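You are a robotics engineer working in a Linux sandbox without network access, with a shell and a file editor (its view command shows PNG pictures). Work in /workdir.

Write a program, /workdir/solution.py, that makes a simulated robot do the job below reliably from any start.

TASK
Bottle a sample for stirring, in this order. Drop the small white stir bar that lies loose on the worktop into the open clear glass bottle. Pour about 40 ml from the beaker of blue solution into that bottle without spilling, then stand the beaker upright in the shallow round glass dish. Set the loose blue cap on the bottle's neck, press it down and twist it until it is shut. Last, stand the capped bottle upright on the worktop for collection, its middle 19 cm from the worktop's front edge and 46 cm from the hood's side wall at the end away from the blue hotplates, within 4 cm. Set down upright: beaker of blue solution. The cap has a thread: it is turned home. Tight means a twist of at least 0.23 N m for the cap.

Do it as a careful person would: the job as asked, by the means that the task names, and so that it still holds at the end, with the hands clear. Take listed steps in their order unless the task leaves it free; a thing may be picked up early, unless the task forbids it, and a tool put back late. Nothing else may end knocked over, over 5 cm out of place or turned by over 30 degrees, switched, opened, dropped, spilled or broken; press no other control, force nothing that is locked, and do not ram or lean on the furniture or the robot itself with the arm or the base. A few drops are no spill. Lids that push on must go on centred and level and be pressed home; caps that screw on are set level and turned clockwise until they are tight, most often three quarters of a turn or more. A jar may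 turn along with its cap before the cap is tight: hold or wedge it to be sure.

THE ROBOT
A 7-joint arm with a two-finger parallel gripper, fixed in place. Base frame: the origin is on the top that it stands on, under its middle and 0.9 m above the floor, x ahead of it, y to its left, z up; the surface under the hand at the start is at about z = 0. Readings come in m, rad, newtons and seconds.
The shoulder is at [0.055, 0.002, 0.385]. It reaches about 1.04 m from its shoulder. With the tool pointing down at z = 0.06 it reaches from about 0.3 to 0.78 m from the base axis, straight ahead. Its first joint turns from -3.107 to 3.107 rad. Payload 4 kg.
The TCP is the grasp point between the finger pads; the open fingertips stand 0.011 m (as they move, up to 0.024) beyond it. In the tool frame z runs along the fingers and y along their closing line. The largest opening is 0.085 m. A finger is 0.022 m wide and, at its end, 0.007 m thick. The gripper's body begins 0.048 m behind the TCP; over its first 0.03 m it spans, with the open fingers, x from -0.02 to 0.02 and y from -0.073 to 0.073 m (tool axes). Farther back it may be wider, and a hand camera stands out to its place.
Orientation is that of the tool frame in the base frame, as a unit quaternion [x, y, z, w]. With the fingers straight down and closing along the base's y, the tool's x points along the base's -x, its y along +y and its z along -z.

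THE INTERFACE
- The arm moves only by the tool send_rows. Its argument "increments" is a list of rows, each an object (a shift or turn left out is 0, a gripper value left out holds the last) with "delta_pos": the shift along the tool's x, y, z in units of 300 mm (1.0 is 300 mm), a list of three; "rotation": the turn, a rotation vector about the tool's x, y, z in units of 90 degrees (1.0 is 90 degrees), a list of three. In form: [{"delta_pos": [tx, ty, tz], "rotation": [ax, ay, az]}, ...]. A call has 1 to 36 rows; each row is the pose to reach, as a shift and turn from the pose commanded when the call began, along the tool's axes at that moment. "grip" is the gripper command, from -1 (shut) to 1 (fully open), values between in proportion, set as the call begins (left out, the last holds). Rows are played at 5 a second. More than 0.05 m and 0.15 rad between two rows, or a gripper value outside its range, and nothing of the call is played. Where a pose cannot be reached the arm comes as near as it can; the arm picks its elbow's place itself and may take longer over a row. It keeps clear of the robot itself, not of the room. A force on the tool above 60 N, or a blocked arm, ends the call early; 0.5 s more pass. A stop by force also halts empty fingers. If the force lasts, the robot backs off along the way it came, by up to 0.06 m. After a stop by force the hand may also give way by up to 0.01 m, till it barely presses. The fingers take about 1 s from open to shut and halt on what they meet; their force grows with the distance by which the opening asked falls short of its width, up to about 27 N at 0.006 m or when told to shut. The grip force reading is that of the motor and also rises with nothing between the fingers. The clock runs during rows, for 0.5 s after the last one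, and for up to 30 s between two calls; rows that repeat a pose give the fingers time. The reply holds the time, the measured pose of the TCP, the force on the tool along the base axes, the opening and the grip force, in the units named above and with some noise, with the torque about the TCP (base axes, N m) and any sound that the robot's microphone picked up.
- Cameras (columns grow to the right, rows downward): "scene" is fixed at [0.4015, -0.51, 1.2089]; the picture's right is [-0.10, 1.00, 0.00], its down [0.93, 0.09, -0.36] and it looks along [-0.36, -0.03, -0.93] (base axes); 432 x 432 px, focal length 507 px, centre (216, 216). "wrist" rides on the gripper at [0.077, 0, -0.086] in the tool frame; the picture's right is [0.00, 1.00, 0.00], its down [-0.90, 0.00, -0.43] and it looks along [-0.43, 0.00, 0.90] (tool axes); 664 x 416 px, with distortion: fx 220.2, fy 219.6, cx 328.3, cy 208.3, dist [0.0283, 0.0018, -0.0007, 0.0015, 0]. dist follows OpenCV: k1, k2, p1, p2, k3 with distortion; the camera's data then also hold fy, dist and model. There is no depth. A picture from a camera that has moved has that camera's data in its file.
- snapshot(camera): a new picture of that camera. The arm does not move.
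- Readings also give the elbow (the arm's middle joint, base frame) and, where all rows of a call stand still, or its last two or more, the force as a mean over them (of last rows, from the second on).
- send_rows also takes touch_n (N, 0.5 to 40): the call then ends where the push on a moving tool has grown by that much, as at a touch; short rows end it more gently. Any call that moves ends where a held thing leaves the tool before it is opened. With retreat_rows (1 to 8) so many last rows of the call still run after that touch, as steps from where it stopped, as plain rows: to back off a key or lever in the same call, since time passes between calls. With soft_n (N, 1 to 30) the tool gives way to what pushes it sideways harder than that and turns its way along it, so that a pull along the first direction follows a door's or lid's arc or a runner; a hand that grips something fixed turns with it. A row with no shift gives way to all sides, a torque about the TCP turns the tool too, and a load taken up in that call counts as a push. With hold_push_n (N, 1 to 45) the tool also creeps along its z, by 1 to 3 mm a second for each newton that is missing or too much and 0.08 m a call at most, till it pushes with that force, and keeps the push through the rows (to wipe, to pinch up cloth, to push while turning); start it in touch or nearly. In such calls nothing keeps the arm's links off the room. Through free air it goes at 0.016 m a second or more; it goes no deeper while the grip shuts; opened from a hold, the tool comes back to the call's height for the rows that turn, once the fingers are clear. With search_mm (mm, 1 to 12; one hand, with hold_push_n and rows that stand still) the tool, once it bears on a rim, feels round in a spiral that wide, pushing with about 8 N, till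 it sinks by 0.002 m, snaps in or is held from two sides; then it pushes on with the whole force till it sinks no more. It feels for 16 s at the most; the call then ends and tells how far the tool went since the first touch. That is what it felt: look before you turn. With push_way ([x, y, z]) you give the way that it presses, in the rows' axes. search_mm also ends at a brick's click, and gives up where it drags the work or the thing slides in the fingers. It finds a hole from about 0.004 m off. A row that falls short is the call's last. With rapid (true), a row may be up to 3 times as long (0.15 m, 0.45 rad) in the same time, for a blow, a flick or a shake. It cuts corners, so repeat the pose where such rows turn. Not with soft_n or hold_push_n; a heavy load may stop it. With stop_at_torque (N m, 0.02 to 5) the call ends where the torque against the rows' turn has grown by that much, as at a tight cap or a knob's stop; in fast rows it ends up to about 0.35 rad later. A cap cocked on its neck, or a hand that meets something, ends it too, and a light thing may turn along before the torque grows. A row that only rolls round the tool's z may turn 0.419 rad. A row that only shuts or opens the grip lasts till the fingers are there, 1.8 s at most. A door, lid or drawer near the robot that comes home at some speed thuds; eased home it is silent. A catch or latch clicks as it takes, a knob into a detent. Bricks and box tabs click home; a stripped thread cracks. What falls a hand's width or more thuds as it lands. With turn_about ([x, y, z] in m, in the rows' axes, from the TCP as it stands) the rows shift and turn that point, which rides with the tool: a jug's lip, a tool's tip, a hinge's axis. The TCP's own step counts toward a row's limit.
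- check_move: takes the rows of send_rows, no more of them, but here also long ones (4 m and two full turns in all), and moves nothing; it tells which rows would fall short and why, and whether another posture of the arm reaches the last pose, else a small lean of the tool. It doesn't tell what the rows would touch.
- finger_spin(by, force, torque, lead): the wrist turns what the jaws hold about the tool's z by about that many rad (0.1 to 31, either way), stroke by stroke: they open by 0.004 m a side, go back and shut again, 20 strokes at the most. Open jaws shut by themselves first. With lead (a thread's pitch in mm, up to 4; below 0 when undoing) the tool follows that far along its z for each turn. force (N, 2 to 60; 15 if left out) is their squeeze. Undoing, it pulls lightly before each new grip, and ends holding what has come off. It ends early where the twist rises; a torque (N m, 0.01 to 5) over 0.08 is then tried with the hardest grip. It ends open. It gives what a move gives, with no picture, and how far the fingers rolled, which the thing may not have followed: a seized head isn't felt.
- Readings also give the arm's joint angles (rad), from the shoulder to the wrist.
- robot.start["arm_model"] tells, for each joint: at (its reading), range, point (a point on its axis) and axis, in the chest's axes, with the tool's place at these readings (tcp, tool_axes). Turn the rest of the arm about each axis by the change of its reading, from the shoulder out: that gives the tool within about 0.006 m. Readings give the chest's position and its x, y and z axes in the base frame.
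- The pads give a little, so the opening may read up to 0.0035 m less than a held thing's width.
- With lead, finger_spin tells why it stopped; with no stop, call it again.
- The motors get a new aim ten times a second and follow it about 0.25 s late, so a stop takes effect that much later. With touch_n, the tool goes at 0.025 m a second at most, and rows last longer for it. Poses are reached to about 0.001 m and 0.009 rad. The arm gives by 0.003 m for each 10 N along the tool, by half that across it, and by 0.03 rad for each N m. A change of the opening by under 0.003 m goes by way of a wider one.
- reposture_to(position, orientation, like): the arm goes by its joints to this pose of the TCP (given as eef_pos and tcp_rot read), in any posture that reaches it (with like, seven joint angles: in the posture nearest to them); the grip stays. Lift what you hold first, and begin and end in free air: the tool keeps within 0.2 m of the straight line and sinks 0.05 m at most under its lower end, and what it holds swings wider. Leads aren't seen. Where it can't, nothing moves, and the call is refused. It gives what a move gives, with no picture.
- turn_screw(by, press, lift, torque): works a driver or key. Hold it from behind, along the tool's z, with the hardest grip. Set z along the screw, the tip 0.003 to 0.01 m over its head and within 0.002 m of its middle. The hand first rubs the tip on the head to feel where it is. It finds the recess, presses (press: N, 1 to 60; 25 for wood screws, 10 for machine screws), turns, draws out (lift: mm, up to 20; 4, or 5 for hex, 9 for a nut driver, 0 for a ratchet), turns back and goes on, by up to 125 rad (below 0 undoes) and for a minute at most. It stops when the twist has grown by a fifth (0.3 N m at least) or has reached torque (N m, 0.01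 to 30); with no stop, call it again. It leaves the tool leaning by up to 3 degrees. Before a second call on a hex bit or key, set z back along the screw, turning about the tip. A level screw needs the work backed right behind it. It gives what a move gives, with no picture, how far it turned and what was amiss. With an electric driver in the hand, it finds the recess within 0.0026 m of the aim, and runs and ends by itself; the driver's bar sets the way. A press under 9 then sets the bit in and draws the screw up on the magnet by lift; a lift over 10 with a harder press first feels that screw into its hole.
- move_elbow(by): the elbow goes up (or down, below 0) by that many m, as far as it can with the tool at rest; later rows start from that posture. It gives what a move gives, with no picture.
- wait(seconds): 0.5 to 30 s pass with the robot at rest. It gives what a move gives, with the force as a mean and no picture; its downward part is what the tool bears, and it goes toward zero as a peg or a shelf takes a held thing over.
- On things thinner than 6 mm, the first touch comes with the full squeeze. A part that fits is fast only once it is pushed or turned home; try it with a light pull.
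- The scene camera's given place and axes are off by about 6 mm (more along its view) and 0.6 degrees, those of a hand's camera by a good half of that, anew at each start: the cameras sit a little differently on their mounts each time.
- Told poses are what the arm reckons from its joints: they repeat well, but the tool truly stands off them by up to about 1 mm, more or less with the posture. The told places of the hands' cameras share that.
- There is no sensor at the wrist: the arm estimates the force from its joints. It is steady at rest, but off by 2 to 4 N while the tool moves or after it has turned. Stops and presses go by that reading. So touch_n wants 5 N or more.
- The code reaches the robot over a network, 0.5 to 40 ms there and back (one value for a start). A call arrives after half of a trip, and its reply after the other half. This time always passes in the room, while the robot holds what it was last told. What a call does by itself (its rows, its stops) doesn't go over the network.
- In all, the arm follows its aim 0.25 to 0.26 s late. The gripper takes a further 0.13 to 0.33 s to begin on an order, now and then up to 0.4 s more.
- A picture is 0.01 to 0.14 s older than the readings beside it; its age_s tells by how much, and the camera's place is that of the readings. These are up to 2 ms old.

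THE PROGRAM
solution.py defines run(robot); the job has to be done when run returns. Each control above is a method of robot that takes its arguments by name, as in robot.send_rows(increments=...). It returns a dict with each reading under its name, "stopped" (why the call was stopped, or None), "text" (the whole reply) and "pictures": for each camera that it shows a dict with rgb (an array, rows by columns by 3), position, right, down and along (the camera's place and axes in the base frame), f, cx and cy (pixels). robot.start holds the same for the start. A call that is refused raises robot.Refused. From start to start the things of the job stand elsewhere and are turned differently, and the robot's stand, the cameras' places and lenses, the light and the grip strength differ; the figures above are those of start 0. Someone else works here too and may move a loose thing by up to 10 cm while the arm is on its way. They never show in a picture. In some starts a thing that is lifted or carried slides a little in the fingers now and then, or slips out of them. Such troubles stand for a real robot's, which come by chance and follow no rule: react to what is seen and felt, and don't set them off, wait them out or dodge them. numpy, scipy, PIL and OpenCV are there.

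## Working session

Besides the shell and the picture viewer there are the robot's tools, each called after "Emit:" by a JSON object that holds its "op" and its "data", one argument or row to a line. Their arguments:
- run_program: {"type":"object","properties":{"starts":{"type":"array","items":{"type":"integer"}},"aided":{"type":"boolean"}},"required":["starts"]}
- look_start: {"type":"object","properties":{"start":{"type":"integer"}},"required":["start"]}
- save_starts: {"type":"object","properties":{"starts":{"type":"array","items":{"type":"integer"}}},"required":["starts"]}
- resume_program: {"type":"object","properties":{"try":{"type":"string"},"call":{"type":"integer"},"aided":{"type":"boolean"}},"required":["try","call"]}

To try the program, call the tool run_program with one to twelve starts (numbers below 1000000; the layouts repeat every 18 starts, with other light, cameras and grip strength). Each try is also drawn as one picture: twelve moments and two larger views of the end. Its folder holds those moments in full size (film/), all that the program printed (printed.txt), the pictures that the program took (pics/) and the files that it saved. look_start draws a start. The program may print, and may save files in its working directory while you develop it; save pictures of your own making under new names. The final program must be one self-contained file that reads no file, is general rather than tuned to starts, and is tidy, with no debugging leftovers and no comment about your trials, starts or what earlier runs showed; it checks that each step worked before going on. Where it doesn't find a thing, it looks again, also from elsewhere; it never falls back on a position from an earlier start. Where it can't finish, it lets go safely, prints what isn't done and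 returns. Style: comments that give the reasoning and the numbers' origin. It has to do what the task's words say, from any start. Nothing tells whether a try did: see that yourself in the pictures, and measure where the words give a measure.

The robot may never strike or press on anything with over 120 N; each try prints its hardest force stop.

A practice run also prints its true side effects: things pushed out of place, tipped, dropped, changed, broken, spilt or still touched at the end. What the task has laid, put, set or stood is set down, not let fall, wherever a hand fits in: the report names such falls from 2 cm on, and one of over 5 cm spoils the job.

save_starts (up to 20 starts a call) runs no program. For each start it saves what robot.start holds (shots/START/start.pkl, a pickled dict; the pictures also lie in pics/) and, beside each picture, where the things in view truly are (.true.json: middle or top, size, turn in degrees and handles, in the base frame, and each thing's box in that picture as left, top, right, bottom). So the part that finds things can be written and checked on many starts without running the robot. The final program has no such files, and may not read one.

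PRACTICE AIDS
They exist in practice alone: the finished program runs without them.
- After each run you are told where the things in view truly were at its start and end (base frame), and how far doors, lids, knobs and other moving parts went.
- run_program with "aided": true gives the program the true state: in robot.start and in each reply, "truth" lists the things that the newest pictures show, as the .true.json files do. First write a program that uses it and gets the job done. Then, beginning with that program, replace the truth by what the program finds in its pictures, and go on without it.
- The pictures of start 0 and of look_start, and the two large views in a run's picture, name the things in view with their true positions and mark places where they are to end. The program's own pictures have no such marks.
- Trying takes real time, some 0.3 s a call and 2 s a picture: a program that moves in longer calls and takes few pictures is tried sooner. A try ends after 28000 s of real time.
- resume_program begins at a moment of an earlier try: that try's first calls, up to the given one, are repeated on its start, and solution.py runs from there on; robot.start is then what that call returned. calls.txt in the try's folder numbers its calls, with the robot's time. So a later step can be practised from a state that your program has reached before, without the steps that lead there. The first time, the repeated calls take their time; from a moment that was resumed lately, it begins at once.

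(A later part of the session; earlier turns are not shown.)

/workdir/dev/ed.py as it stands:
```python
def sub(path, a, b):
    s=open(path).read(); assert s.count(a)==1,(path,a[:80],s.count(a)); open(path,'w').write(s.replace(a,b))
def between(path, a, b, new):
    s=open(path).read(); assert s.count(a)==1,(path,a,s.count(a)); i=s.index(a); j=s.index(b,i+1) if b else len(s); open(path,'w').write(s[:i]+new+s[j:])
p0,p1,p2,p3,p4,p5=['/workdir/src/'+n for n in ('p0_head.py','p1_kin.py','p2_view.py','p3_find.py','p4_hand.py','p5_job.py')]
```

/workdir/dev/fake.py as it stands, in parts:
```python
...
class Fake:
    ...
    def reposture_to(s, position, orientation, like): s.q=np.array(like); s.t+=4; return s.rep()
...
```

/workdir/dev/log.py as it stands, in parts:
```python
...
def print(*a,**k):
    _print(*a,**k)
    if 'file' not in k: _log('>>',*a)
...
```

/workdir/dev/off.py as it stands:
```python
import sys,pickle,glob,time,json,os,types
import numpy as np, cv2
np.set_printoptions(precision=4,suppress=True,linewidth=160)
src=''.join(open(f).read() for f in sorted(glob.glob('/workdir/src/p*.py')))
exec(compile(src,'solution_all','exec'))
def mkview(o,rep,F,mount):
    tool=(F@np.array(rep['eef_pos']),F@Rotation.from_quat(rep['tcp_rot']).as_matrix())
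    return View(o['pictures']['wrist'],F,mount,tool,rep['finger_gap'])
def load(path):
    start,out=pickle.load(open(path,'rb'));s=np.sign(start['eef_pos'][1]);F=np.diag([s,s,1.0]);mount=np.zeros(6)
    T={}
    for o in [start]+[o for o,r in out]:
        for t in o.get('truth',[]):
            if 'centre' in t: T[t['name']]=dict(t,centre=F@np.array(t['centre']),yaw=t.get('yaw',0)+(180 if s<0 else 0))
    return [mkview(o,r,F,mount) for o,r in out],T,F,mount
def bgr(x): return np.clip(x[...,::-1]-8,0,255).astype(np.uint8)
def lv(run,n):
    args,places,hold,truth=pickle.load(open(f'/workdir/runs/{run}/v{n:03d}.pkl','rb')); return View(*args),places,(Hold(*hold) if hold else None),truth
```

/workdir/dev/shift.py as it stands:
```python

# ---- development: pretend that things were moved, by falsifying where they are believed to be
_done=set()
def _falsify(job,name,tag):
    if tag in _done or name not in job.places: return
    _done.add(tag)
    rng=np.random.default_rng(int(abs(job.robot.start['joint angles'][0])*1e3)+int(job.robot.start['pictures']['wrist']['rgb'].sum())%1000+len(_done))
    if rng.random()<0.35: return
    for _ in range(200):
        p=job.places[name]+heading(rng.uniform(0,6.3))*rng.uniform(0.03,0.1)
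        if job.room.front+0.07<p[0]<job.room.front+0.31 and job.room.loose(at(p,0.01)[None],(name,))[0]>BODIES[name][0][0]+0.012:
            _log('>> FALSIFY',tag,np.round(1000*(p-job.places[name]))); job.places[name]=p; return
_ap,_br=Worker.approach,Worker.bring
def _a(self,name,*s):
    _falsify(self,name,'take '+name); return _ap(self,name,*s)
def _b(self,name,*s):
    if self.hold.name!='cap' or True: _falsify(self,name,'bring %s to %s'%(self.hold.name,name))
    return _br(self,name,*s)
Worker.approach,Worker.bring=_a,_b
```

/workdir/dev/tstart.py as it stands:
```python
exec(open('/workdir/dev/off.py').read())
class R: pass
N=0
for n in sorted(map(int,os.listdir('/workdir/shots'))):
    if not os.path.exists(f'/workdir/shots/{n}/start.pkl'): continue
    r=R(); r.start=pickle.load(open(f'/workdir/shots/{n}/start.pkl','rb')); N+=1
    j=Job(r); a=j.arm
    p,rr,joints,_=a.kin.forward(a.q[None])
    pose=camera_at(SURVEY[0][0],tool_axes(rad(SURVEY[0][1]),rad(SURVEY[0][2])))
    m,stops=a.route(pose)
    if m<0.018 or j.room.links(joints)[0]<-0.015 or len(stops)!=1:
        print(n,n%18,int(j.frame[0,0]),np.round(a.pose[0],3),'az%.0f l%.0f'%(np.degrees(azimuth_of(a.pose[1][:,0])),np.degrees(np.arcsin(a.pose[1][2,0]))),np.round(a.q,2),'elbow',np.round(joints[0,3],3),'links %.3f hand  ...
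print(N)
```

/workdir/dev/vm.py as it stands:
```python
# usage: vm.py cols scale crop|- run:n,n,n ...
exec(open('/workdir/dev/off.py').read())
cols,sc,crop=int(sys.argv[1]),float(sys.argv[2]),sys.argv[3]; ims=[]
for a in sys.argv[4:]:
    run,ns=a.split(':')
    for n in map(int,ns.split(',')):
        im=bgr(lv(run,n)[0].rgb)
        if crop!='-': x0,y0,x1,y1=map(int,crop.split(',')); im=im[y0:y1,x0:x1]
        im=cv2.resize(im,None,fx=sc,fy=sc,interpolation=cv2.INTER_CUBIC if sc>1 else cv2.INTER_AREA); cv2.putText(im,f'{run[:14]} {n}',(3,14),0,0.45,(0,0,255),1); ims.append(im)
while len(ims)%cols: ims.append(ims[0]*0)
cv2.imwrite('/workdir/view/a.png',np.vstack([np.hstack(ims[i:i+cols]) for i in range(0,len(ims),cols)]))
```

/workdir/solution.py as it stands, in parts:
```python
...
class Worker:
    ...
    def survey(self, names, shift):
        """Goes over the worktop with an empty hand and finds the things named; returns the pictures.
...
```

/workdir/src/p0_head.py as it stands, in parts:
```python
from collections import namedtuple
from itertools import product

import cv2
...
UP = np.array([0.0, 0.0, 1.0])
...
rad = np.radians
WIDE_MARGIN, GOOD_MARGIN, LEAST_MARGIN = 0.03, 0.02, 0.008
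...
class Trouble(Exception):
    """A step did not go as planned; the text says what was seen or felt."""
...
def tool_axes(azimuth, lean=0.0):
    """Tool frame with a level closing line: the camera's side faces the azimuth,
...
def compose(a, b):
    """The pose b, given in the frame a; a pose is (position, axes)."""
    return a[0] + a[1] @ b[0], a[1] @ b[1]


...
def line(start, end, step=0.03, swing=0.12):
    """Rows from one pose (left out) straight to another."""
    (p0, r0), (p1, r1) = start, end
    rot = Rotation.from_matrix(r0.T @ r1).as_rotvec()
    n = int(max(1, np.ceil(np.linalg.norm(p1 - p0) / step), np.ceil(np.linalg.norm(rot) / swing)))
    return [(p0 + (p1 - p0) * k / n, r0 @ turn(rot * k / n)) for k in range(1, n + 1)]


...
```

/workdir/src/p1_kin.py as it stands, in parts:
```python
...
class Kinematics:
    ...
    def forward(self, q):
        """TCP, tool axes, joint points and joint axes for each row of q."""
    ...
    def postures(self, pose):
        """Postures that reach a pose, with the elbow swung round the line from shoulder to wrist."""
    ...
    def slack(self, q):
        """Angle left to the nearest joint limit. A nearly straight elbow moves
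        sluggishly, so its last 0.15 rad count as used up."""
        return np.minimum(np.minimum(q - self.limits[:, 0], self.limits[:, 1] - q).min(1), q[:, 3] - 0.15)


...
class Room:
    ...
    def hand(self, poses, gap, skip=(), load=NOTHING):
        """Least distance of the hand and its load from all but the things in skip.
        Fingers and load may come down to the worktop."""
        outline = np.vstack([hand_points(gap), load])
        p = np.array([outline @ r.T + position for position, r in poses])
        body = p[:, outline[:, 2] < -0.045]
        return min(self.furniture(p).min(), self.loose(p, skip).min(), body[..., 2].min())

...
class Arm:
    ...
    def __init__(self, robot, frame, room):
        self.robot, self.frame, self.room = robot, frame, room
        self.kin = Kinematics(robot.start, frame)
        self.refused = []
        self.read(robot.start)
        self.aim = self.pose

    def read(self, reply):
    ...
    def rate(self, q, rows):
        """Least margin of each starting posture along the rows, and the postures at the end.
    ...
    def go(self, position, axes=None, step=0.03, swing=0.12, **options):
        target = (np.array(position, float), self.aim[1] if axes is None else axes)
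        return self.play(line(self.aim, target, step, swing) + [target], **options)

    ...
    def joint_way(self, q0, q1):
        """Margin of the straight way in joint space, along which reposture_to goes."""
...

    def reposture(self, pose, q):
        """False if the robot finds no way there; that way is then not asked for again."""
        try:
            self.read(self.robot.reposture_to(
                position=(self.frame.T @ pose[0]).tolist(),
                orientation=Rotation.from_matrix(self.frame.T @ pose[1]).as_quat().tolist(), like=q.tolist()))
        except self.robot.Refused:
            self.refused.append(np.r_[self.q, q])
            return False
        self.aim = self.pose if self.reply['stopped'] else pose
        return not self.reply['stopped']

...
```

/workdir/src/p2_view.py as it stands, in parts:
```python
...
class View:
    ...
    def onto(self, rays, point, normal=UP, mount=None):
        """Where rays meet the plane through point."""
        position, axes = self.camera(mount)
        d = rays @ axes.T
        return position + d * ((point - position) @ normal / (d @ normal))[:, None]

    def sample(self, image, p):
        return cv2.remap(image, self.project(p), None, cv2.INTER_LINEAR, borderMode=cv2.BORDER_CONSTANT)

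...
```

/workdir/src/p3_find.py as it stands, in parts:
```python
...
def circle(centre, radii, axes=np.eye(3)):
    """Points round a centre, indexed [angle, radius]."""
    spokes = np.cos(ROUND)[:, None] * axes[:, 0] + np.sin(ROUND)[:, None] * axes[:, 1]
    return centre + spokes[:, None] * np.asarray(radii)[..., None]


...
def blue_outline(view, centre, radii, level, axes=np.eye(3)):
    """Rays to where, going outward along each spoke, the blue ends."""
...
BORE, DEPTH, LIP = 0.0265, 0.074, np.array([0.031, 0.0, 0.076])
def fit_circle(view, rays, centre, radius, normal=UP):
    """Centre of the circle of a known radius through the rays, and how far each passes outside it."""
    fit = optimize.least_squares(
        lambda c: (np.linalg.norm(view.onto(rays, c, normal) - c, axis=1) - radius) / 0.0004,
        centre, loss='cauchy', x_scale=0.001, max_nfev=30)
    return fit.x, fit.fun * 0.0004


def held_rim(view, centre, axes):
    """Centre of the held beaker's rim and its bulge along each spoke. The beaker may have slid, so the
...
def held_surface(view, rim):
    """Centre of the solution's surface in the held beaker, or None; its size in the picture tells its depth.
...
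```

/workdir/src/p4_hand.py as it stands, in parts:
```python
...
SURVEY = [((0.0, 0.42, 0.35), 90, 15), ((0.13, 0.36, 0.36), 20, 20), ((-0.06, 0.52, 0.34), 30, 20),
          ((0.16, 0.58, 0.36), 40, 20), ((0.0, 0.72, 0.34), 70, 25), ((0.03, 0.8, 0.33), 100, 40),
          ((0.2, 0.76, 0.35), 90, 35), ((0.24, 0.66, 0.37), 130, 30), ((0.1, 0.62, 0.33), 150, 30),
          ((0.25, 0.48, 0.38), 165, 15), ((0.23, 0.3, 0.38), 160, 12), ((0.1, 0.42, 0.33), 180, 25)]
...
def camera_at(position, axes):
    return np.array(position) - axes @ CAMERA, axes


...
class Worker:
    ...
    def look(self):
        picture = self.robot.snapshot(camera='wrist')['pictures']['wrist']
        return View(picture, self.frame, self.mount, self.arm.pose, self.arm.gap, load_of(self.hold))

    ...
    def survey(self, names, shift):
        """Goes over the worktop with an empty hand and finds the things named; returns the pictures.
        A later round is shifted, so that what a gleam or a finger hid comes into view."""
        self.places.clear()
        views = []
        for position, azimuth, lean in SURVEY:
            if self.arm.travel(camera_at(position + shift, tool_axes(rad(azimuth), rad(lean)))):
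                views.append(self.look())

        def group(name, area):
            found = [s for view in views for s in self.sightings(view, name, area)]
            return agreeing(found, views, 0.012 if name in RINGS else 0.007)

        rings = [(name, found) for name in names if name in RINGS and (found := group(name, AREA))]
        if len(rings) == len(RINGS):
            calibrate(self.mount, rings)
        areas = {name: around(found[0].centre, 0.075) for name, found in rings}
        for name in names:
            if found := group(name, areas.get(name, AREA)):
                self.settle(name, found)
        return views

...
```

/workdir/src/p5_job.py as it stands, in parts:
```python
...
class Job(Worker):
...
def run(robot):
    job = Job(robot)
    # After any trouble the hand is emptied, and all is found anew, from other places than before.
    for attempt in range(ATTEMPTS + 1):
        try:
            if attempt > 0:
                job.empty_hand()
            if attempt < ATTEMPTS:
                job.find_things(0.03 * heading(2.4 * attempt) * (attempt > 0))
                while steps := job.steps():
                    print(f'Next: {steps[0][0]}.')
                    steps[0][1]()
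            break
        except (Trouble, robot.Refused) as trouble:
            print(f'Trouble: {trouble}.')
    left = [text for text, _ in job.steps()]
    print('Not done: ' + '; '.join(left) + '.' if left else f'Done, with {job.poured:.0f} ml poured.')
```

```bash
cd /workdir && grep -l "arm was blocked" runs/*/log.txt; cat > /tmp/e.py <<'E'
exec(open('/workdir/dev/ed.py').read())
sub(p0,"from itertools import product\n","")
sub(p1,"        self.refused = []\n","        self.refused, self.blocks = [], 0\n")
between(p1,"    def reposture(self",None,'''    def reposture(self, q):
        """False if the robot finds no way there. A way that failed is not asked for again."""
        (position,), (axes,), _, _ = self.kin.forward(q[None])
        way = np.r_[self.q, q]
        try:
            self.read(self.robot.reposture_to(
                position=(self.frame.T @ position).tolist(),
                orientation=Rotation.from_matrix(self.frame.T @ axes).as_quat().tolist(), like=q.tolist()))
        except self.robot.Refused:
            self.refused.append(way)
            return False
        self.aim = self.pose
        if self.reply['stopped']:
            self.refused.append(way)
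            self.blocks += 1
            raise Trouble(f"the arm met something: {self.reply['stopped']}")
        return True

    def route(self, pose, then=()):
        """The best way to a pose in free air from which the rows in then can follow:
        its margin, and the postures to pass by reposture_to (none: straight rows will do)."""
        rows, then = line(self.aim, pose), list(then)
        best = min(self.rate(self.q[None], rows + then)[0][0], self.room.hand(rows, self.gap) - 0.015), []
        if best[0] >= WIDE_MARGIN:
            return best
        goals = self.kin.postures(pose)
        if not len(goals):
            return best
        margins = np.minimum(self.rate(goals, [pose] + then)[0], WIDE_MARGIN)
        order = [i for i in np.argsort(0.001 * np.abs(goals - self.q).sum(1) - margins) if margins[i] > 0]
        for i in order:
            if margins[i] > best[0] + 0.002:
                margin = min(margins[i], self.joint_way(self.q, goals[i]))
                if margin > best[0] + 0.002:
                    best = margin, [goals[i]]
        if best[0] >= GOOD_MARGIN or not order:
            return best
        for q in self.stretched():
            first = self.joint_way(self.q, q)
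            for i in order[:6]:
                if min(first, margins[i]) > best[0] + 0.002:
                    margin = min(first, margins[i], self.joint_way(q, goals[i]))
                    if margin > best[0] + 0.002:
                        best = margin, [q, goals[i]]
        return best

    def stretched(self):
        """Postures over the worktop in which the elbow is low and passes under the sash."""
        return np.vstack([self.kin.postures((np.array([0.02, reach, 0.27]), tool_axes(rad(90), rad(15))))
                          for reach in (0.7, 0.55)])

    def travel(self, pose, then=()):
        """Goes to a pose in free air; False if there is no safe way."""
        for _ in range(6):
            margin, stops = self.route(pose, then)
            if margin < LEAST_MARGIN:
                break
            if all(self.reposture(q) for q in stops):
                return not self.go(*pose)
        return False

    def is_aloft(self, q):
        """Behind the robot and overhead nothing has been seen. There the arm keeps well above the
        tallest glassware and below the camera head, with the hand clear of its own upper arm."""
        (tcp,), _, (joints,), _ = self.kin.forward(q[None])
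        heights = np.r_[joints[3:, 2] - 0.15, tcp[2]]
        own = np.linalg.norm(np.linspace(joints[1], joints[3], 6) - tcp, axis=1).min()
        return self.kin.slack(q[None])[0] > 0.1 and 0.35 < heights.min() and heights.max() < 0.75 and own > 0.17

    def leave_corner(self):
        """The arm may begin wedged under the sash or behind the stand's post. A tree of short random joint
        moves is grown until the worktop can be reached, and the way through it is taken with short cuts."""
        goals = self.stretched()
        goals = goals[self.margins(goals) >= WIDE_MARGIN]
        rng, ways = np.random.default_rng(len(self.refused)), [[self.q]]
        for _ in range(20000):
            aim = self.q + rng.uniform(-2, 2, 7)
            way = ways[np.abs([way[-1][:4] for way in ways] - aim[:4]).sum(1).argmin()]
            q = way[-1] + np.clip(aim - way[-1], -0.5, 0.5) * rng.random(7) * [1, 1, 1, 1, 0.5, 1, 0]
            if self.is_aloft(q) and self.joint_way(way[-1], q) >= LEAST_MARGIN:
                ways.append(way + [q])
                goal = goals[np.abs(goals - q).sum(1).argmin()]
                if self.joint_way(q, goal) >= LEAST_MARGIN:
                    break
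        else:
            raise Trouble('the arm finds no way out of its corner')
        left = ways[-1][1:] + [goal]
        while left:
            far = max(i for i, q in enumerate(left) if i == 0 or self.joint_way(self.q, q) >= GOOD_MARGIN)
            if not self.reposture(left[far]):
                return
            left = left[far + 1:]
''')
sub(p4,"""        views = []
        for position, azimuth, lean in SURVEY:
            if self.arm.travel(camera_at(position + shift, tool_axes(rad(azimuth), rad(lean)))):
                views.append(self.look())
""","""        poses = [camera_at(position + shift, tool_axes(rad(azimuth), rad(lean))) for position, azimuth, lean in SURVEY]
        if all(self.arm.route(pose)[0] < LEAST_MARGIN for pose in poses):
            self.arm.leave_corner()
        views = [self.look() for pose in poses if self.arm.travel(pose)]
""")
sub(p5,"""            print(f'Trouble: {trouble}.')
""","""            print(f'Trouble: {trouble}.')
            # Blocked twice, the arm is not where the model of the room has it; going on would only ram.
            if job.arm.blocks > 1:
                break
""")
E
python3 /tmp/e.py; sed -i 's/j.room.links(joints)\[0\]/j.room.links(joints).min()/g' dev/tstart.py; python3 dev/tstart.py | cut -c1-20,95-; cat > dev/t58.py <<'E'
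exec(open('/workdir/dev/off.py').read())
class R: pass
for n in (58,28,111):
  for seed in range(3):
    r=R(); r.start=pickle.load(open(f'/workdir/shots/{n}/start.pkl','rb')); j=Job(r); a=j.arm
    a.refused=[np.zeros(14)+9]*seed; path=[]
    def rp(q): a.q=q; path.append(q); return True
    a.reposture=rp; t=time.time()
    try: a.leave_corner(); print(n,len(path),'%.0fs'%(time.time()-t))
    except Trouble as e: print(n,e,'%.0fs'%(time.time()-t))
    if seed==0 and path: p,_,J,_=a.kin.forward(np.array(path)); print(np.round(np.c_[path,J[:,3],p],2))
E
timeout 500 python3 dev/t58.py
```

```text
runs/035_start58/log.txt
14 14 1 [-0.153  0.325 0.197 0.751] links -0.022 hand 0.038 route 0.021 1
25 7 1 [-0.148  0.3447 0.238 0.721] links 0.013 hand 0.060 route 0.023 0
28 10 1 [0.227 0.13421 -0.142  0.737] links -0.029 hand 0.060 route -0.030 0
37 1 1 [-0.091  0.36103 0.121 0.786] links -0.017 hand 0.043 route 0.021 1
58 4 1 [-0.258  0.2712  0.106  0.786] links -0.055 hand 0.060 route -0.060 0
80 8 1 [-0.079  0.3678 0.097 0.794] links -0.029 hand 0.027 route 0.021 1
88 16 1 [-0.113  0.367 0.215 0.731] links -0.022 hand 0.038 route 0.021 1
103 13 1 [-0.174  0.126 0.238 0.726] links 0.014 hand 0.060 route 0.024 0
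105 15 -1 [-0.141  0025  0.13   0.784] links -0.018 hand 0.060 route 0.021 1
111 3 1 [0.228 0.12533 -0.131  0.735] links -0.030 hand 0.060 route -0.032 0
106
58 8 11s
[[ 2.55  0.1  -0.07  1.94  0.4   0.95  0.62  0.03  0.03  0.8  -0.22  0.27  0.37]
 [ 2.38 -0.43 -0.57  2.26 -0.16  1.06  0.62  0.2  -0.12  0.76 -0.14  0.01  0.37]
 [ 2.42 -1.21  0.69  2.37 -0.8   1.26  0.62  0.36 -0.25  0.54 -0.07  0.01  0.61]
 [ 1.95 -1.22  0.93  2.42 -0.93  1.44  0.62  0.21 -0.36  0.53 -0.02  0.03  0.64]
 [ 1.95 -1.21  0.85  2.35 -0.95  1.08  0.62  0.21 -0.36  0.54  0.03  0.13  0.68]
 [ 1.48 -1.03  0.72  2.37 -0.95  1.11  0.62  0.03 -0.36  0.61  0.04  0.18  0.64]
 [ 1.32 -1.02  0.67  2.4  -0.94  1.12  0.62 -0.02 -0.35  0.61  0.04  0.18  0.62]
 [ 1.63  0.86 -0.    1.    0.02  1.02 -0.07  0.05  0.32  0.66  0.02  0.7   0.27]]
58 8 9s
58 10 7s
28 2 0s
[[ 1.19 -1.26  0.47  2.25 -0.1   0.84  2.15 -0.08 -0.37  0.52  0.21  0.11  0.6 ]
 [ 1.45  0.56 -0.31  1.64  0.3   0.73 -0.32  0.09  0.22  0.74  0.02  0.55  0.27]]
28 3 0s
28 2 0s
111 2 0s
[[ 1.12 -1.27  0.44  2.28 -0.09  0.83  2.11 -0.11 -0.36  0.51  0.21  0.11  0.58]
 [ 1.45  0.56 -0.31  1.64  0.3   0.73 -0.32  0.09  0.22  0.74  0.02  0.55  0.27]]
111 2 1s
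111 2 0s
```

```bash
cd /workdir && cat > dev/exp_out.py <<'E'

def run(robot):
    j=Job(robot); global SURVEY; SURVEY=SURVEY[:1]
    try: v=j.survey([],np.zeros(3)); print('views',len(v))
    except Trouble as t: print(t)
E
cat src/p*.py dev/log.py dev/exp_out.py > solution.py
```

```text
(no output)
```

Emit:
{"op": "run_program", "data": {
  "starts": [58,111,80,105,88],
  "aided": true
}}

```text
start 58: the program ran to its end; ended at 38 s after 11 calls; force stops 0; side effects: none; picture: runs/041_start58/film.png
truly, at the start (base frame, m): long stir bar middle [-0.01, 0.355, 0.005], turned -154.0 degrees; sample bottle middle [0.022, 0.483, 0.068], turned 29.0 degrees; beaker of blue solution middle [0.055, 0.814, 0.038], turned -81.0 degrees; glass dish middle [-0.061, 0.796, 0.007], turned 148.0 degrees; hood worktop front top [0.015, 0.41, 0.0], turned -90.0 degrees
truly, at the end (base frame, m): long stir bar middle [-0.01, 0.355, 0.005], turned -154.0 degrees; sample bottle middle [0.022, 0.483, 0.068], turned 29.0 degrees; beaker of blue solution middle [0.055, 0.814, 0.038], turned -81.0 degrees; glass dish middle [-0.061, 0.796, 0.007], turned 148.0 degrees; hood worktop front top [0.015, 0.41, 0.0], turned -90.0 degrees; conical flask middle [0.21, 0.38, 0.073], turned -90.0 degrees; lab beaker middle [0.21, 0.26, 0.048], turned -50.0 degrees; cap middle [0.01, 0.62, 0.013], turned -90.0 degrees; beaker of water middle [0.21, 0.15, 0.048], turned -90.0 degrees; small funnel middle [0.33, 0.38, 0.048], turned -90.0 degrees; cork ring middle [0.335, 0.52, 0.015], turned -90.0 degrees; water valve middle [-0.193, 0.37, -0.148], turned to 0.0 degrees (shut 0.0, open 180.0)
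truly, parts that move: digital scale tare button slides from 0 (shut) to 2 (open) mm: -0 at the start, -0 to -0 on the way, -0 at the end; water valve turns from 0 (shut) to 180 (open) degrees: 0 at the start, 0 to 0 on the way, 0 at the end
views 1

start 111: the program ran to its end; ended at 17 s after 5 calls; force stops 0; side effects: none; picture: runs/041_start111/film.png
truly, at the start (base frame, m): sample bottle middle [0.021, 0.503, 0.068], turned -109.0 degrees; beaker of blue solution middle [-0.078, 0.494, 0.038], turned 111.0 degrees; glass dish middle [0.007, 0.87, 0.007], turned 126.0 degrees; hood worktop front top [0.015, 0.41, 0.0], turned -90.0 degrees
truly, at the end (base frame, m): long stir bar middle [0.136, 0.348, 0.005], turned -163.0 degrees; sample bottle middle [0.021, 0.503, 0.068], turned -109.0 degrees; beaker of blue solution middle [-0.078, 0.494, 0.038], turned 111.0 degrees; glass dish middle [0.007, 0.87, 0.007], turned 126.0 degrees; hood worktop front top [0.015, 0.41, 0.0], turned -90.0 degrees; conical flask middle [0.21, 0.38, 0.073], turned -90.0 degrees; lab beaker middle [0.21, 0.26, 0.048], turned -50.0 degrees; cap middle [0.01, 0.62, 0.013], turned -90.0 degrees; beaker of water middle [0.21, 0.15, 0.048], turned -90.0 degrees; small funnel middle [0.33, 0.38, 0.048], turned -90.0 degrees; cork ring middle [0.335, 0.52, 0.015], turned -90.0 degrees; water valve middle [-0.193, 0.37, -0.148], turned to 0.0 degrees (shut 0.0, open 180.0)
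truly, parts that move: water valve turns from 0 (shut) to 180 (open) degrees: 0 at the start, 0 to 0 on the way, 0 at the end
views 1

start 80: the program ran to its end; ended at 7 s after 3 calls; force stops 0; side effects: none; picture: runs/041_start80/film.png
truly, at the start (base frame, m): long stir bar middle [0.0, 0.289, 0.005], turned -51.0 degrees; sample bottle middle [0.031, 0.51, 0.068], turned -71.0 degrees; beaker of blue solution middle [-0.046, 0.715, 0.038], turned 78.0 degrees; glass dish middle [0.057, 0.827, 0.007], turned 14.0 degrees; hood worktop front top [0.015, 0.41, 0.0], turned -90.0 degrees
truly, at the end (base frame, m): long stir bar middle [0.0, 0.289, 0.005], turned -51.0 degrees; sample bottle middle [0.031, 0.51, 0.068], turned -71.0 degrees; beaker of blue solution middle [-0.046, 0.715, 0.038], turned 78.0 degrees; glass dish middle [0.057, 0.827, 0.007], turned 14.0 degrees; hood worktop front top [0.015, 0.41, 0.0], turned -90.0 degrees; conical flask middle [0.21, 0.38, 0.073], turned -90.0 degrees; lab beaker middle [0.21, 0.26, 0.048], turned -50.0 degrees; cap middle [0.01, 0.62, 0.013], turned -90.0 degrees; beaker of water middle [0.21, 0.15, 0.048], turned -90.0 degrees; small funnel middle [0.33, 0.38, 0.048], turned -90.0 degrees; cork ring middle [0.335, 0.52, 0.015], turned -90.0 degrees; water valve middle [-0.193, 0.37, -0.148], turned to 0.0 degrees (shut 0.0, open 180.0)
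truly, parts that move: water valve turns from 0 (shut) to 180 (open) degrees: 0 at the start, 0 to 0 on the way, 0 at the end
views 1

start 105: the program ran to its end; ended at 7 s after 3 calls; force stops 0; side effects: none; picture: runs/041_start105/film.png
truly, at the start (base frame, m): long stir bar middle [-0.015, -0.239, 0.005], turned 19.0 degrees; sample bottle middle [0.011, -0.524, 0.068], turned -166.0 degrees; beaker of blue solution middle [0.086, -0.653, 0.039], turned 54.0 degrees; glass dish middle [0.061, -0.772, 0.007], turned -37.0 degrees; hood worktop front top [-0.015, -0.41, 0.0], turned 90.0 degrees
truly, at the end (base frame, m): long stir bar middle [-0.015, -0.239, 0.005], turned 19.0 degrees; sample bottle middle [0.011, -0.524, 0.068], turned -166.0 degrees; beaker of blue solution middle [0.086, -0.653, 0.039], turned 54.0 degrees; glass dish middle [0.061, -0.772, 0.007], turned -37.0 degrees; hood worktop front top [-0.015, -0.41, 0.0], turned 90.0 degrees; conical flask middle [-0.21, -0.38, 0.073], turned 90.0 degrees; lab beaker middle [-0.21, -0.26, 0.048], turned 130.0 degrees; cap middle [-0.01, -0.62, 0.013], turned 90.0 degrees; beaker of water middle [-0.21, -0.15, 0.048], turned 90.0 degrees; small funnel middle [-0.33, -0.38, 0.048], turned 90.0 degrees; cork ring middle [-0.335, -0.52, 0.015], turned 90.0 degrees; water valve middle [0.193, -0.37, -0.148], turned to 0.0 degrees (shut 0.0, open 180.0)
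truly, parts that move: water valve turns from 0 (shut) to 180 (open) degrees: 0 at the start, 0 to 0 on the way, 0 at the end
views 1

start 88: the program ran to its end; ended at 7 s after 3 calls; force stops 0; side effects: none; picture: runs/041_start88/film.png
truly, at the start (base frame, m): long stir bar middle [0.041, 0.433, 0.005], turned -88.0 degrees; sample bottle middle [0.017, 0.561, 0.068], turned -170.0 degrees; beaker of blue solution middle [0.134, 0.595, 0.038], turned -40.0 degrees; glass dish middle [-0.002, 0.838, 0.007], turned 29.0 degrees; hood worktop front top [0.015, 0.46, 0.0], turned -90.0 degrees
truly, at the end (base frame, m): long stir bar middle [0.041, 0.433, 0.005], turned -88.0 degrees; sample bottle middle [0.017, 0.561, 0.068], turned -170.0 degrees; beaker of blue solution middle [0.134, 0.595, 0.038], turned -40.0 degrees; glass dish middle [-0.002, 0.838, 0.007], turned 29.0 degrees; hood worktop front top [0.015, 0.46, 0.0], turned -90.0 degrees; conical flask middle [0.21, 0.43, 0.073], turned -90.0 degrees; lab beaker middle [0.21, 0.31, 0.048], turned -50.0 degrees; beaker of water middle [0.21, 0.2, 0.048], turned -90.0 degrees; cap middle [0.01, 0.67, 0.013], turned -90.0 degrees; small funnel middle [0.33, 0.43, 0.048], turned -90.0 degrees; water valve middle [-0.193, 0.42, -0.148], turned to 0.0 degrees (shut 0.0, open 180.0); kitchen tongs middle [0.35, 0.224, 0.015], turned -90.0 degrees
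truly, parts that move: water valve turns from 0 (shut) to 180 (open) degrees: 0 at the start, 0 to 0 on the way, 0 at the end
views 1
```

```bash
cd /workdir && for s in 58 111 80 105 88; do echo == $s; cut -c1-330 runs/038_start$s/log.txt; done
```

```text
== 58
== 111
== 80
== 105
== 88cut: runs/038_start58/log.txt: No such file or directory
cut: runs/038_start111/log.txt: No such file or directory
cut: runs/038_start80/log.txt: No such file or directory
cut: runs/038_start105/log.txt: No such file or directory
cut: runs/038_start88/log.txt: No such file or directory
```

```bash
cd /workdir; cat src/p*.py dev/log.py > solution.py; for s in 58 111 80 105 88; do echo == $s; cut -c1-260 runs/041_start$s/log.txt; done
```

```text
== 58
  0.0 [-0.2578, 0.274, 0.3737] az180 l0 gap 0.0851 ff 0.0 F [0.0, 0.0, 0.0] Tz 0.0 q [2.211, 0.314, -0.291, 1.604, 0.094, 1.237, 0.621]
  15.7 [-0.217, 0.2726, 0.3712] az-164 l-6 gap 0.0851 ff 0.1 F [-1.0, -0.2, 1.3] Tz -0.08 q [2.471, 0.103, -0.152, 1.943, 0.412, 0.949, 0.606]
  18.3 [-0.1441, 0.0052, 0.3657] az-160 l7 gap 0.0851 ff 0.0 F [-1.7, -0.1, -0.3] Tz -0.04 q [2.346, -0.447, -0.588, 2.26, -0.171, 1.065, 0.641]
  22.7 [-0.066, 0.0125, 0.6127] az94 l51 gap 0.0851 ff 0.1 F [0.4, 1.0, -3.4] Tz 0.24 q [2.18, -1.012, 0.841, 2.377, -0.866, 1.552, 0.88]
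  24.2 [-0.0225, 0.032, 0.6452] az62 l39 gap 0.0851 ff 0.0 F [1.6, 0.6, -4.5] Tz 0.49 q [1.887, -1.14, 0.997, 2.423, -0.934, 1.546, 0.702]
  25.5 [0.0301, 0.1267, 0.6767] az41 l39 gap 0.0851 ff 0.0 F [0.9, 1.9, -4.1] Tz 0.43 q [1.785, -1.019, 0.99, 2.353, -1.035, 1.351, 0.798]
  27.3 [0.0386, 0.1755, 0.6398] az30 l40 gap 0.0851 ff 0.1 F [1.9, 1.9, -3.4] Tz 0.61 q [1.37, -0.944, 0.763, 2.374, -1.0, 1.244, 0.719]
  28.4 [0.042, 0.1804, 0.6185] az27 l40 gap 0.0851 ff 0.1 F [2.9, 1.4, -3.7] Tz 0.74 q [1.23, -0.963, 0.702, 2.403, -0.965, 1.222, 0.689]
  33.7 [0.0198, 0.7001, 0.2698] az90 l15 gap 0.0851 ff 0.1 F [3.3, 1.0, -3.9] Tz 0.25 q [1.63, 0.864, -0.009, 0.997, 0.026, 1.021, -0.075]
  37.5 [0.0002, 0.3679, 0.2471] az90 l15 gap 0.0851 ff 0.1 F [3.3, 2.1, -4.3] Tz 0.32 q [1.299, 0.293, -0.571, 2.224, 0.517, 0.461, -0.698]
  38.4 [0.0002, 0.3682, 0.247] az90 l15 gap 0.0851 ff 0.0 F [3.0, 2.1, -4.5] Tz 0.33 q [1.297, 0.295, -0.572, 2.222, 0.515, 0.463, -0.696]
LOOK 1
>> views 1
== 111
  0.0 [0.2283, 0.1246, 0.5657] az153 l-16 gap 0.0851 ff 0.1 F [0.0, 0.0, 0.0] Tz 0.0 q [0.572, -0.588, -0.058, 1.82, 0.01, 1.417, 2.107]
  4.2 [0.2072, 0.1065, 0.5837] az157 l-1 gap 0.0851 ff 0.0 F [-1.5, 0.2, 0.6] Tz -0.05 the forearm leant on something, up to 22 N q [0.648, -1.002, 0.696, 2.288, -0.635, 1.094, 2.871]
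  14.1 [0.0199, 0.5504, 0.2703] az90 l15 gap 0.0851 ff 0.1 F [1.0, 0.6, -0.5] Tz 0.22 q [1.456, 0.553, -0.298, 1.639, 0.278, 0.723, -0.304]
  16.3 [0.0, 0.3677, 0.247] az90 l15 gap 0.0851 ff 0.0 F [-0.1, 2.9, -1.7] Tz 0.18 q [1.311, 0.293, -0.562, 2.222, 0.518, 0.464, -0.709]
  17.2 [0.0, 0.3678, 0.2468] az90 l15 gap 0.0851 ff 0.2 F [1.2, 1.3, -0.8] Tz 0.3 q [1.304, 0.295, -0.567, 2.222, 0.515, 0.464, -0.695]
LOOK 1
>> views 1
== 80
  0.0 [-0.0792, 0.3678, 0.4483] az-180 l0 gap 0.0853 ff 0.1 F [0.0, 0.0, 0.0] Tz 0.0 q [1.452, 0.246, -0.621, 1.489, 0.143, 1.45, 1.065]
  6.5 [0.0004, 0.3677, 0.2466] az90 l15 gap 0.0853 ff 0.0 F [1.1, 0.0, 1.7] Tz 0.03 q [1.319, 0.293, -0.548, 2.222, 0.503, 0.464, -0.686]
  7.4 [-0.0001, 0.3681, 0.2473] az90 l15 gap 0.0853 ff 0.0 F [1.1, -0.5, 1.8] Tz 0.01 q [1.319, 0.291, -0.55, 2.218, 0.501, 0.468, -0.686]
LOOK 1
>> views 1
== 105
  0.0 [-0.1413, 0.409, 0.3873] az0 l0 gap 0.0853 ff 0.1 F [0.0, 0.0, 0.0] Tz 0.0 q [-1.787, 0.333, -0.564, 1.573, 0.183, 1.288, -1.944]
  6.4 [-0.0001, 0.3678, 0.2471] az90 l15 gap 0.0853 ff 0.1 F [-0.2, 2.2, 2.6] Tz 0.21 q [-2.246, 0.291, -0.56, 2.225, 0.276, 0.417, -0.087]
  7.3 [-0.0002, 0.3679, 0.2472] az90 l15 gap 0.0853 ff 0.0 F [0.0, 1.5, 2.7] Tz 0.22 q [-2.234, 0.29, -0.553, 2.224, 0.288, 0.421, -0.094]
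LOOK 1
>> views 1
== 88
  0.0 [-0.1129, 0.3591, 0.4368] az180 l0 gap 0.0852 ff 0.1 F [0.0, 0.0, 0.0] Tz 0.0 q [1.159, 0.621, -1.527, 1.492, 0.621, 1.609, 0.49]
  6.1 [0.0001, 0.3678, 0.2467] az90 l15 gap 0.0852 ff 0.1 F [1.8, 5.2, 3.0] Tz 0.12 q [0.853, 0.595, -1.293, 2.211, 1.077, 0.798, -1.262]
  7.0 [0.0, 0.3678, 0.2468] az90 l15 gap 0.0852 ff 0.1 F [1.8, 5.4, 2.7] Tz 0.14 q [0.853, 0.595, -1.293, 2.211, 1.077, 0.798, -1.262]
LOOK 1
>> views 1
```

```bash
cd /workdir && for s in 28 19; do echo == $s; grep -B22 -A3 "no clear way to the dish" runs/035_start$s/log.txt | grep -v "^  [0-9].*gap.*xx" | cut -c1-210 | tail -13; done; echo == 37; grep -B12 -A3 "cannot be read" runs/035_start37/log.txt | cut -c1-210
```

```text
== 28
CALL gauge []
LOOK 25 dish[-1, -1] bottle[-1, -1] cap[-1, -1] HELD [2.6, -1.0, 0.6] yaw -10.0/170 tilt 0/0
END gauge 36.4 0.2s
>> Next: stand the beaker in the dish.
CALL bring ['dish']
CALL plan []
END plan None 0.3s
CALL plan []
END plan None 0.3s
>> Trouble: there is no clear way to the dish with the beaker.
CALL empty_hand []
  145.3 [0.0203, 0.4875, 0.2153] az138 l45 gap 0.0556 ff 42.7 F [0.4, 2.4, -1.6] Tz 0.16 q [0.489, 1.065, -1.199, 2.114, 1.323, 0.241, -0.061]
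CALL plan []
== 19
CALL gauge []
LOOK 31 dish[2, -1] bottle[0, 1] cap[1, 0] HELD [2.1, -0.0, -0.3] yaw -20.0/160 tilt 1/0
END gauge 40.0 0.1s
>> Next: stand the beaker in the dish.
CALL bring ['dish']
CALL plan []
END plan None 0.2s
CALL plan []
END plan None 0.2s
>> Trouble: there is no clear way to the dish with the beaker.
CALL empty_hand []
  172.5 [0.0221, 0.5145, 0.2156] az167 l45 gap 0.0552 ff 27.9 F [0.8, 0.8, -0.5] Tz 0.16 q [0.609, 1.175, -1.164, 1.646, 0.332, 0.766, 1.326]
CALL plan []
== 37
CALL plan []
END plan cost 0.0000 0.6s
  149.3 [0.0642, 0.4438, 0.2154] az133 l45 gap 0.0538 ff 24.0 F [2.2, 1.2, -1.9] Tz 0.25 q [0.284, 1.121, -1.297, 2.248, 1.616, 0.314, -0.318]
CALL undisturbed ['bottle']
LOOK 28 dish[1, -1] bottle[0, -1] cap[0, -1] HELD [1.0, -1.4, 0.9] yaw -31.0/150 tilt 0/0
END undisturbed True 0.4s
END bring  0.9s
  151.1 [0.0211, 0.5067, 0.2133] az133 l45 gap 0.0538 ff 24.0 F [0.9, -1.2, -2.4] Tz -0.11 q [0.508, 1.14, -1.276, 2.112, 1.696, 0.363, -0.485]
CALL gauge []
LOOK 29 dish[1, -1] bottle[0, -1] cap[0, -1] HELD [0.9, -1.5, 0.8] yaw -31.0/150 tilt 0/0
LOOK 30 dish[1, -1] bottle[0, -1] cap[0, -1] HELD [1.0, -0.8, -0.2] yaw -31.0/150 tilt 0/0
LOOK 31 dish[1, -1] bottle[0, -1] cap[0, -1] HELD [1.0, -0.8, -0.2] yaw -31.0/150 tilt 0/0
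>> Trouble: the level in the beaker cannot be read.
CALL empty_hand []
  159.9 [0.0213, 0.5066, 0.2149] az132 l45 gap 0.0538 ff 22.6 F [0.5, 0.1, -3.6] Tz -0.13 q [0.506, 1.134, -1.278, 2.112, 1.686, 0.363, -0.478]
CALL plan []
```

```bash
cd /workdir && python3 dev/vm.py 3 2.2 210,130,450,350 035_start37:27,29,31 && cat > dev/t9.py <<'E'
exec(open('/workdir/dev/off.py').read())
for n in (27,29,30,31):
    v,pl,hold,tr=lv('035_start37',n); v.open[:]=1
    base,axes=compose(v.tool,hold.pose); rim,b=held_rim(v,base+axes[:,2]*LIP[2],axes)
    centre, level = rim - UP * 0.045, 0.3
    for _ in range(3):
        rays = blue_outline(v, centre, np.arange(0.014, 0.034, 0.0003), level)
        centre, off = fit_circle(v, rays, centre, BORE)
        level = 0.35 * np.median(v.sample(v.blue, circle(centre, [BORE - 0.001])))
        print(n,len(rays),np.round((centre-rim)*1000,1),round(level,2),(np.abs(off)<0.0008).mean().round(2),v.worktop)
E
python3 dev/t9.py; grep -h "END gauge" runs/035_start37/log.txt
```

```text
27 90 [  0.1  -0.1 -43. ] 0.1 0.69 [178.5166 171.0605 144.0625]
27 90 [  0.1  -0.  -37.5] 0.11 1.0 [178.5166 171.0605 144.0625]
27 90 [  0.   -0.1 -37.6] 0.11 1.0 [178.5166 171.0605 144.0625]
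29 90 [24.8  7.2 89.5] 0.0 1.0 [163.7637 157.0635 130.3184]
29 1 [24.8  7.2 89.5] 0.0 1.0 [163.7637 157.0635 130.3184]
29 1 [24.8  7.2 89.5] 0.0 1.0 [163.7637 157.0635 130.3184]
30 90 [25.6  6.  89.5] 0.0 1.0 [163.9688 156.959  130.2656]
30 1 [25.6  6.  89.5] 0.0 1.0 [163.9688 156.959  130.2656]
30 1 [25.6  6.  89.5] 0.0 1.0 [163.9688 156.959  130.2656]
31 90 [24.4  7.7 89.5] 0.0 1.0 [182.6621 175.5312 145.7656]
31 1 [24.4  7.7 89.5] 0.0 1.0 [182.6621 175.5312 145.7656]
31 1 [24.4  7.7 89.5] 0.0 1.0 [182.6621 175.5312 145.7656]
END gauge 80.4 0.1s
END gauge 79.2 0.1s
END gauge 79.4 0.1s
END gauge 39.8 0.1s
```

View /workdir/view/a.png

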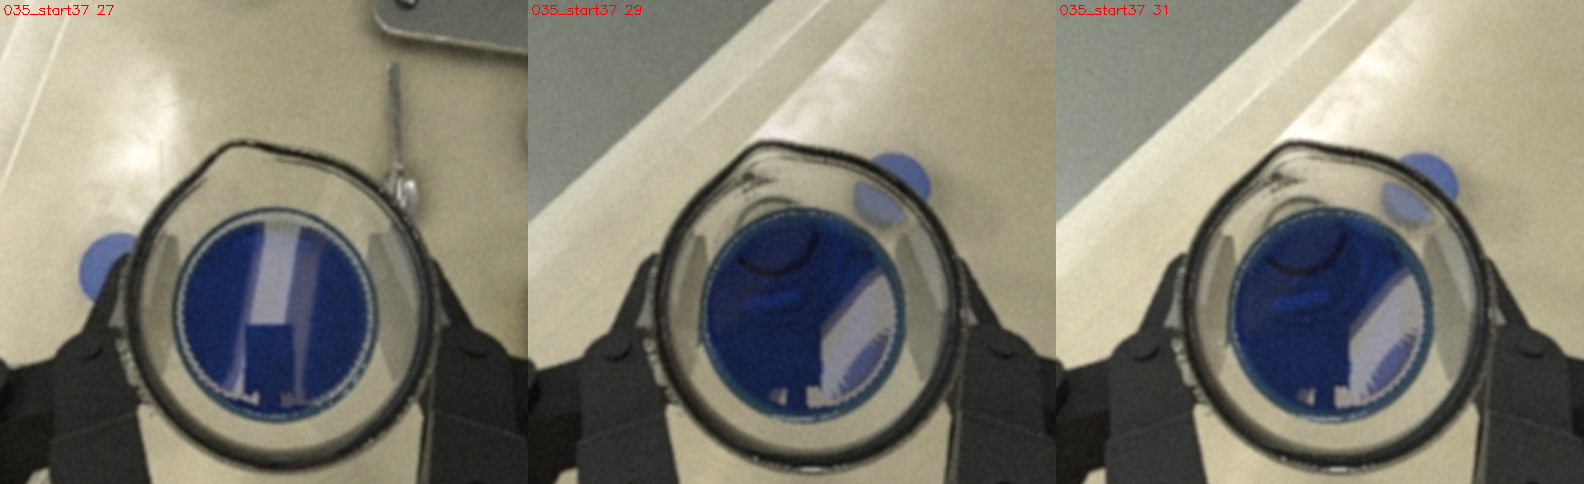

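```bash
cd /workdir && cat > dev/tgauge.py <<'E'
exec(open('/workdir/dev/off.py').read())
import re
out={}
for run in sorted(os.listdir('/workdir/runs')):
    f=f'/workdir/runs/{run}/log.txt'
    if int(run[:3])<22 or not os.path.exists(f): continue
    for blk in re.findall(r'CALL gauge \[\]\n((?:LOOK.*\n)+)',open(f).read()):
        for n in map(int,re.findall(r'LOOK (\d+)',blk)):
            v,pl,hold,tr=lv(run,n); v.open[:]=1
            base,axes=compose(v.tool,hold.pose); rim,b=held_rim(v,base+axes[:,2]*LIP[2],axes); s=held_surface(v,rim)
            out[run,n]=(None if s is None else round(1e6*np.pi*BORE**2*(DEPTH-np.linalg.norm(rim-s)),1),round((np.abs(b)<0.0008).mean(),2),rim)
if os.path.exists('/tmp/g.pkl'):
    old=pickle.load(open('/tmp/g.pkl','rb'))
    for k in out:
        if k in old and (out[k][0] is None or old[k][0] is None or abs(out[k][0]-old[k][0])>0.5 or np.abs(out[k][2]-old[k][2]).max()>0.0003): print(k,old[k],out[k])
else: pickle.dump(out,open('/tmp/g.pkl','wb'))
print(len(out),sum(v[0] is None for v in out.values()),'least rim share',sorted(v[1] for v in out.values())[:5])
E
rm -f /tmp/g.pkl; python3 dev/tgauge.py; cat > /tmp/e.py <<'E'
exec(open('/workdir/dev/ed.py').read())
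between(p3,"def fit_circle(","def held_rim(",'''def fit_circle(view, rays, centre, radius, normal=UP):
    """Centre of the circle of a known radius through the rays, and how far each passes outside it.
    It is sought close by, since a circle through the camera itself would fit any rays."""
    fit = optimize.least_squares(
        lambda d: (np.linalg.norm(view.onto(rays, centre + d, normal) - centre - d, axis=1) - radius) / 0.0004,
        np.zeros(3), bounds=(-0.03, 0.03), loss='cauchy', x_scale=0.001, max_nfev=30)
    return centre + fit.x, fit.fun * 0.0004


''')
E
python3 /tmp/e.py;  python3 dev/tgauge.py
```

```text
73 3 least rim share [np.float64(0.84), np.float64(0.84), np.float64(0.86), np.float64(0.86), np.float64(0.87)]
('035_start37', 29) (None, np.float64(0.91), array([0.0208, 0.5073, 0.2448])) (np.float64(78.0), np.float64(0.91), array([0.0208, 0.5073, 0.2448]))
('035_start37', 30) (None, np.float64(0.91), array([0.0209, 0.5072, 0.2448])) (np.float64(78.3), np.float64(0.91), array([0.0209, 0.5072, 0.2448]))
('035_start37', 31) (None, np.float64(0.91), array([0.0209, 0.5072, 0.2448])) (np.float64(78.3), np.float64(0.91), array([0.0209, 0.5072, 0.2448]))
73 0 least rim share [np.float64(0.84), np.float64(0.84), np.float64(0.86), np.float64(0.86), np.float64(0.87)]
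```

```bash
cd /workdir && for r in runs/035_*; do [ $r = runs/035_start58 ] && continue; echo "$r seek $(grep -c 'CALL seek' $r/log.txt) maxerr $(grep LOOK $r/log.txt | sed 's/HELD.*//' | grep -o '[a-z]\[[-0-9]*, [-0-9]*\]' | tr -c '0-9\n' ' ' | tr ' ' '\n' | sort -n | tail -1) | $(grep 'END stroke' $r/log.txt | awk '{printf "%s/%s ",$4,$6}') | $(grep -o 'REL.*' $r/log.txt | tail -1) rest $(grep 'END contents_rest' $r/log.txt | awk '{printf "%s ",$3}')"; done; cat src/p*.py dev/log.py dev/shift.py > solution.py
```

```text
runs/035_start19 seek 1 maxerr 2 | 2.00/0.05 1.60/0.03 0.50/0.41 -0.20/0.43  | REL 56 z 0.129 rest True 
runs/035_start20 seek 2 maxerr 9 | 2.00/0.22 1.70/0.05 1.00/0.39 2.10/0.42 1.35/0.00 -0.20/0.00 -0.70/0.43 -0.60/0.00 -0.50/0.00 -0.40/0.46 1.10/0.35  | REL 36 z 0.129 rest True 
runs/035_start27 seek 1 maxerr 6 | 2.10/0.08 1.80/-0.09 1.70/0.46 0.80/0.48 0.00/0.49  | REL 85 z 0.129 rest True 
runs/035_start28 seek 1 maxerr 5 | 2.00/0.10 1.70/-0.00 0.60/0.00 0.50/0.29 0.00/0.55  | REL 51 z 0.129 rest False True 
runs/035_start29 seek 1 maxerr 5 | 1.80/0.01 2.00/-0.05 2.27/0.24 0.00/0.27 0.00/0.45  | REL 179 z 0.129 rest True 
runs/035_start30 seek 1 maxerr 3 | 2.10/0.01 1.80/0.06 0.60/0.00 0.00/0.35 0.20/0.23 0.40/0.34 -0.60/0.00 -0.80/0.00 0.00/0.25 -0.10/0.36 0.30/0.35  | REL 93 z 0.129 rest True 
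runs/035_start33 seek 1 maxerr 4 | 1.80/0.15 0.00/0.00 1.40/0.16 0.50/0.55  | REL 177 z 0.129 rest True 
runs/035_start35 seek 2 maxerr 10 | 1.70/0.21 1.90/0.16 2.27/0.46 0.10/0.48 -0.20/0.30  | REL 350 z 0.129 rest True 
runs/035_start37 seek 1 maxerr 4 | 1.70/0.10 1.50/0.00 0.80/0.00 0.00/0.53 -0.20/0.40  | REL 57 z 0.129 rest True 
```

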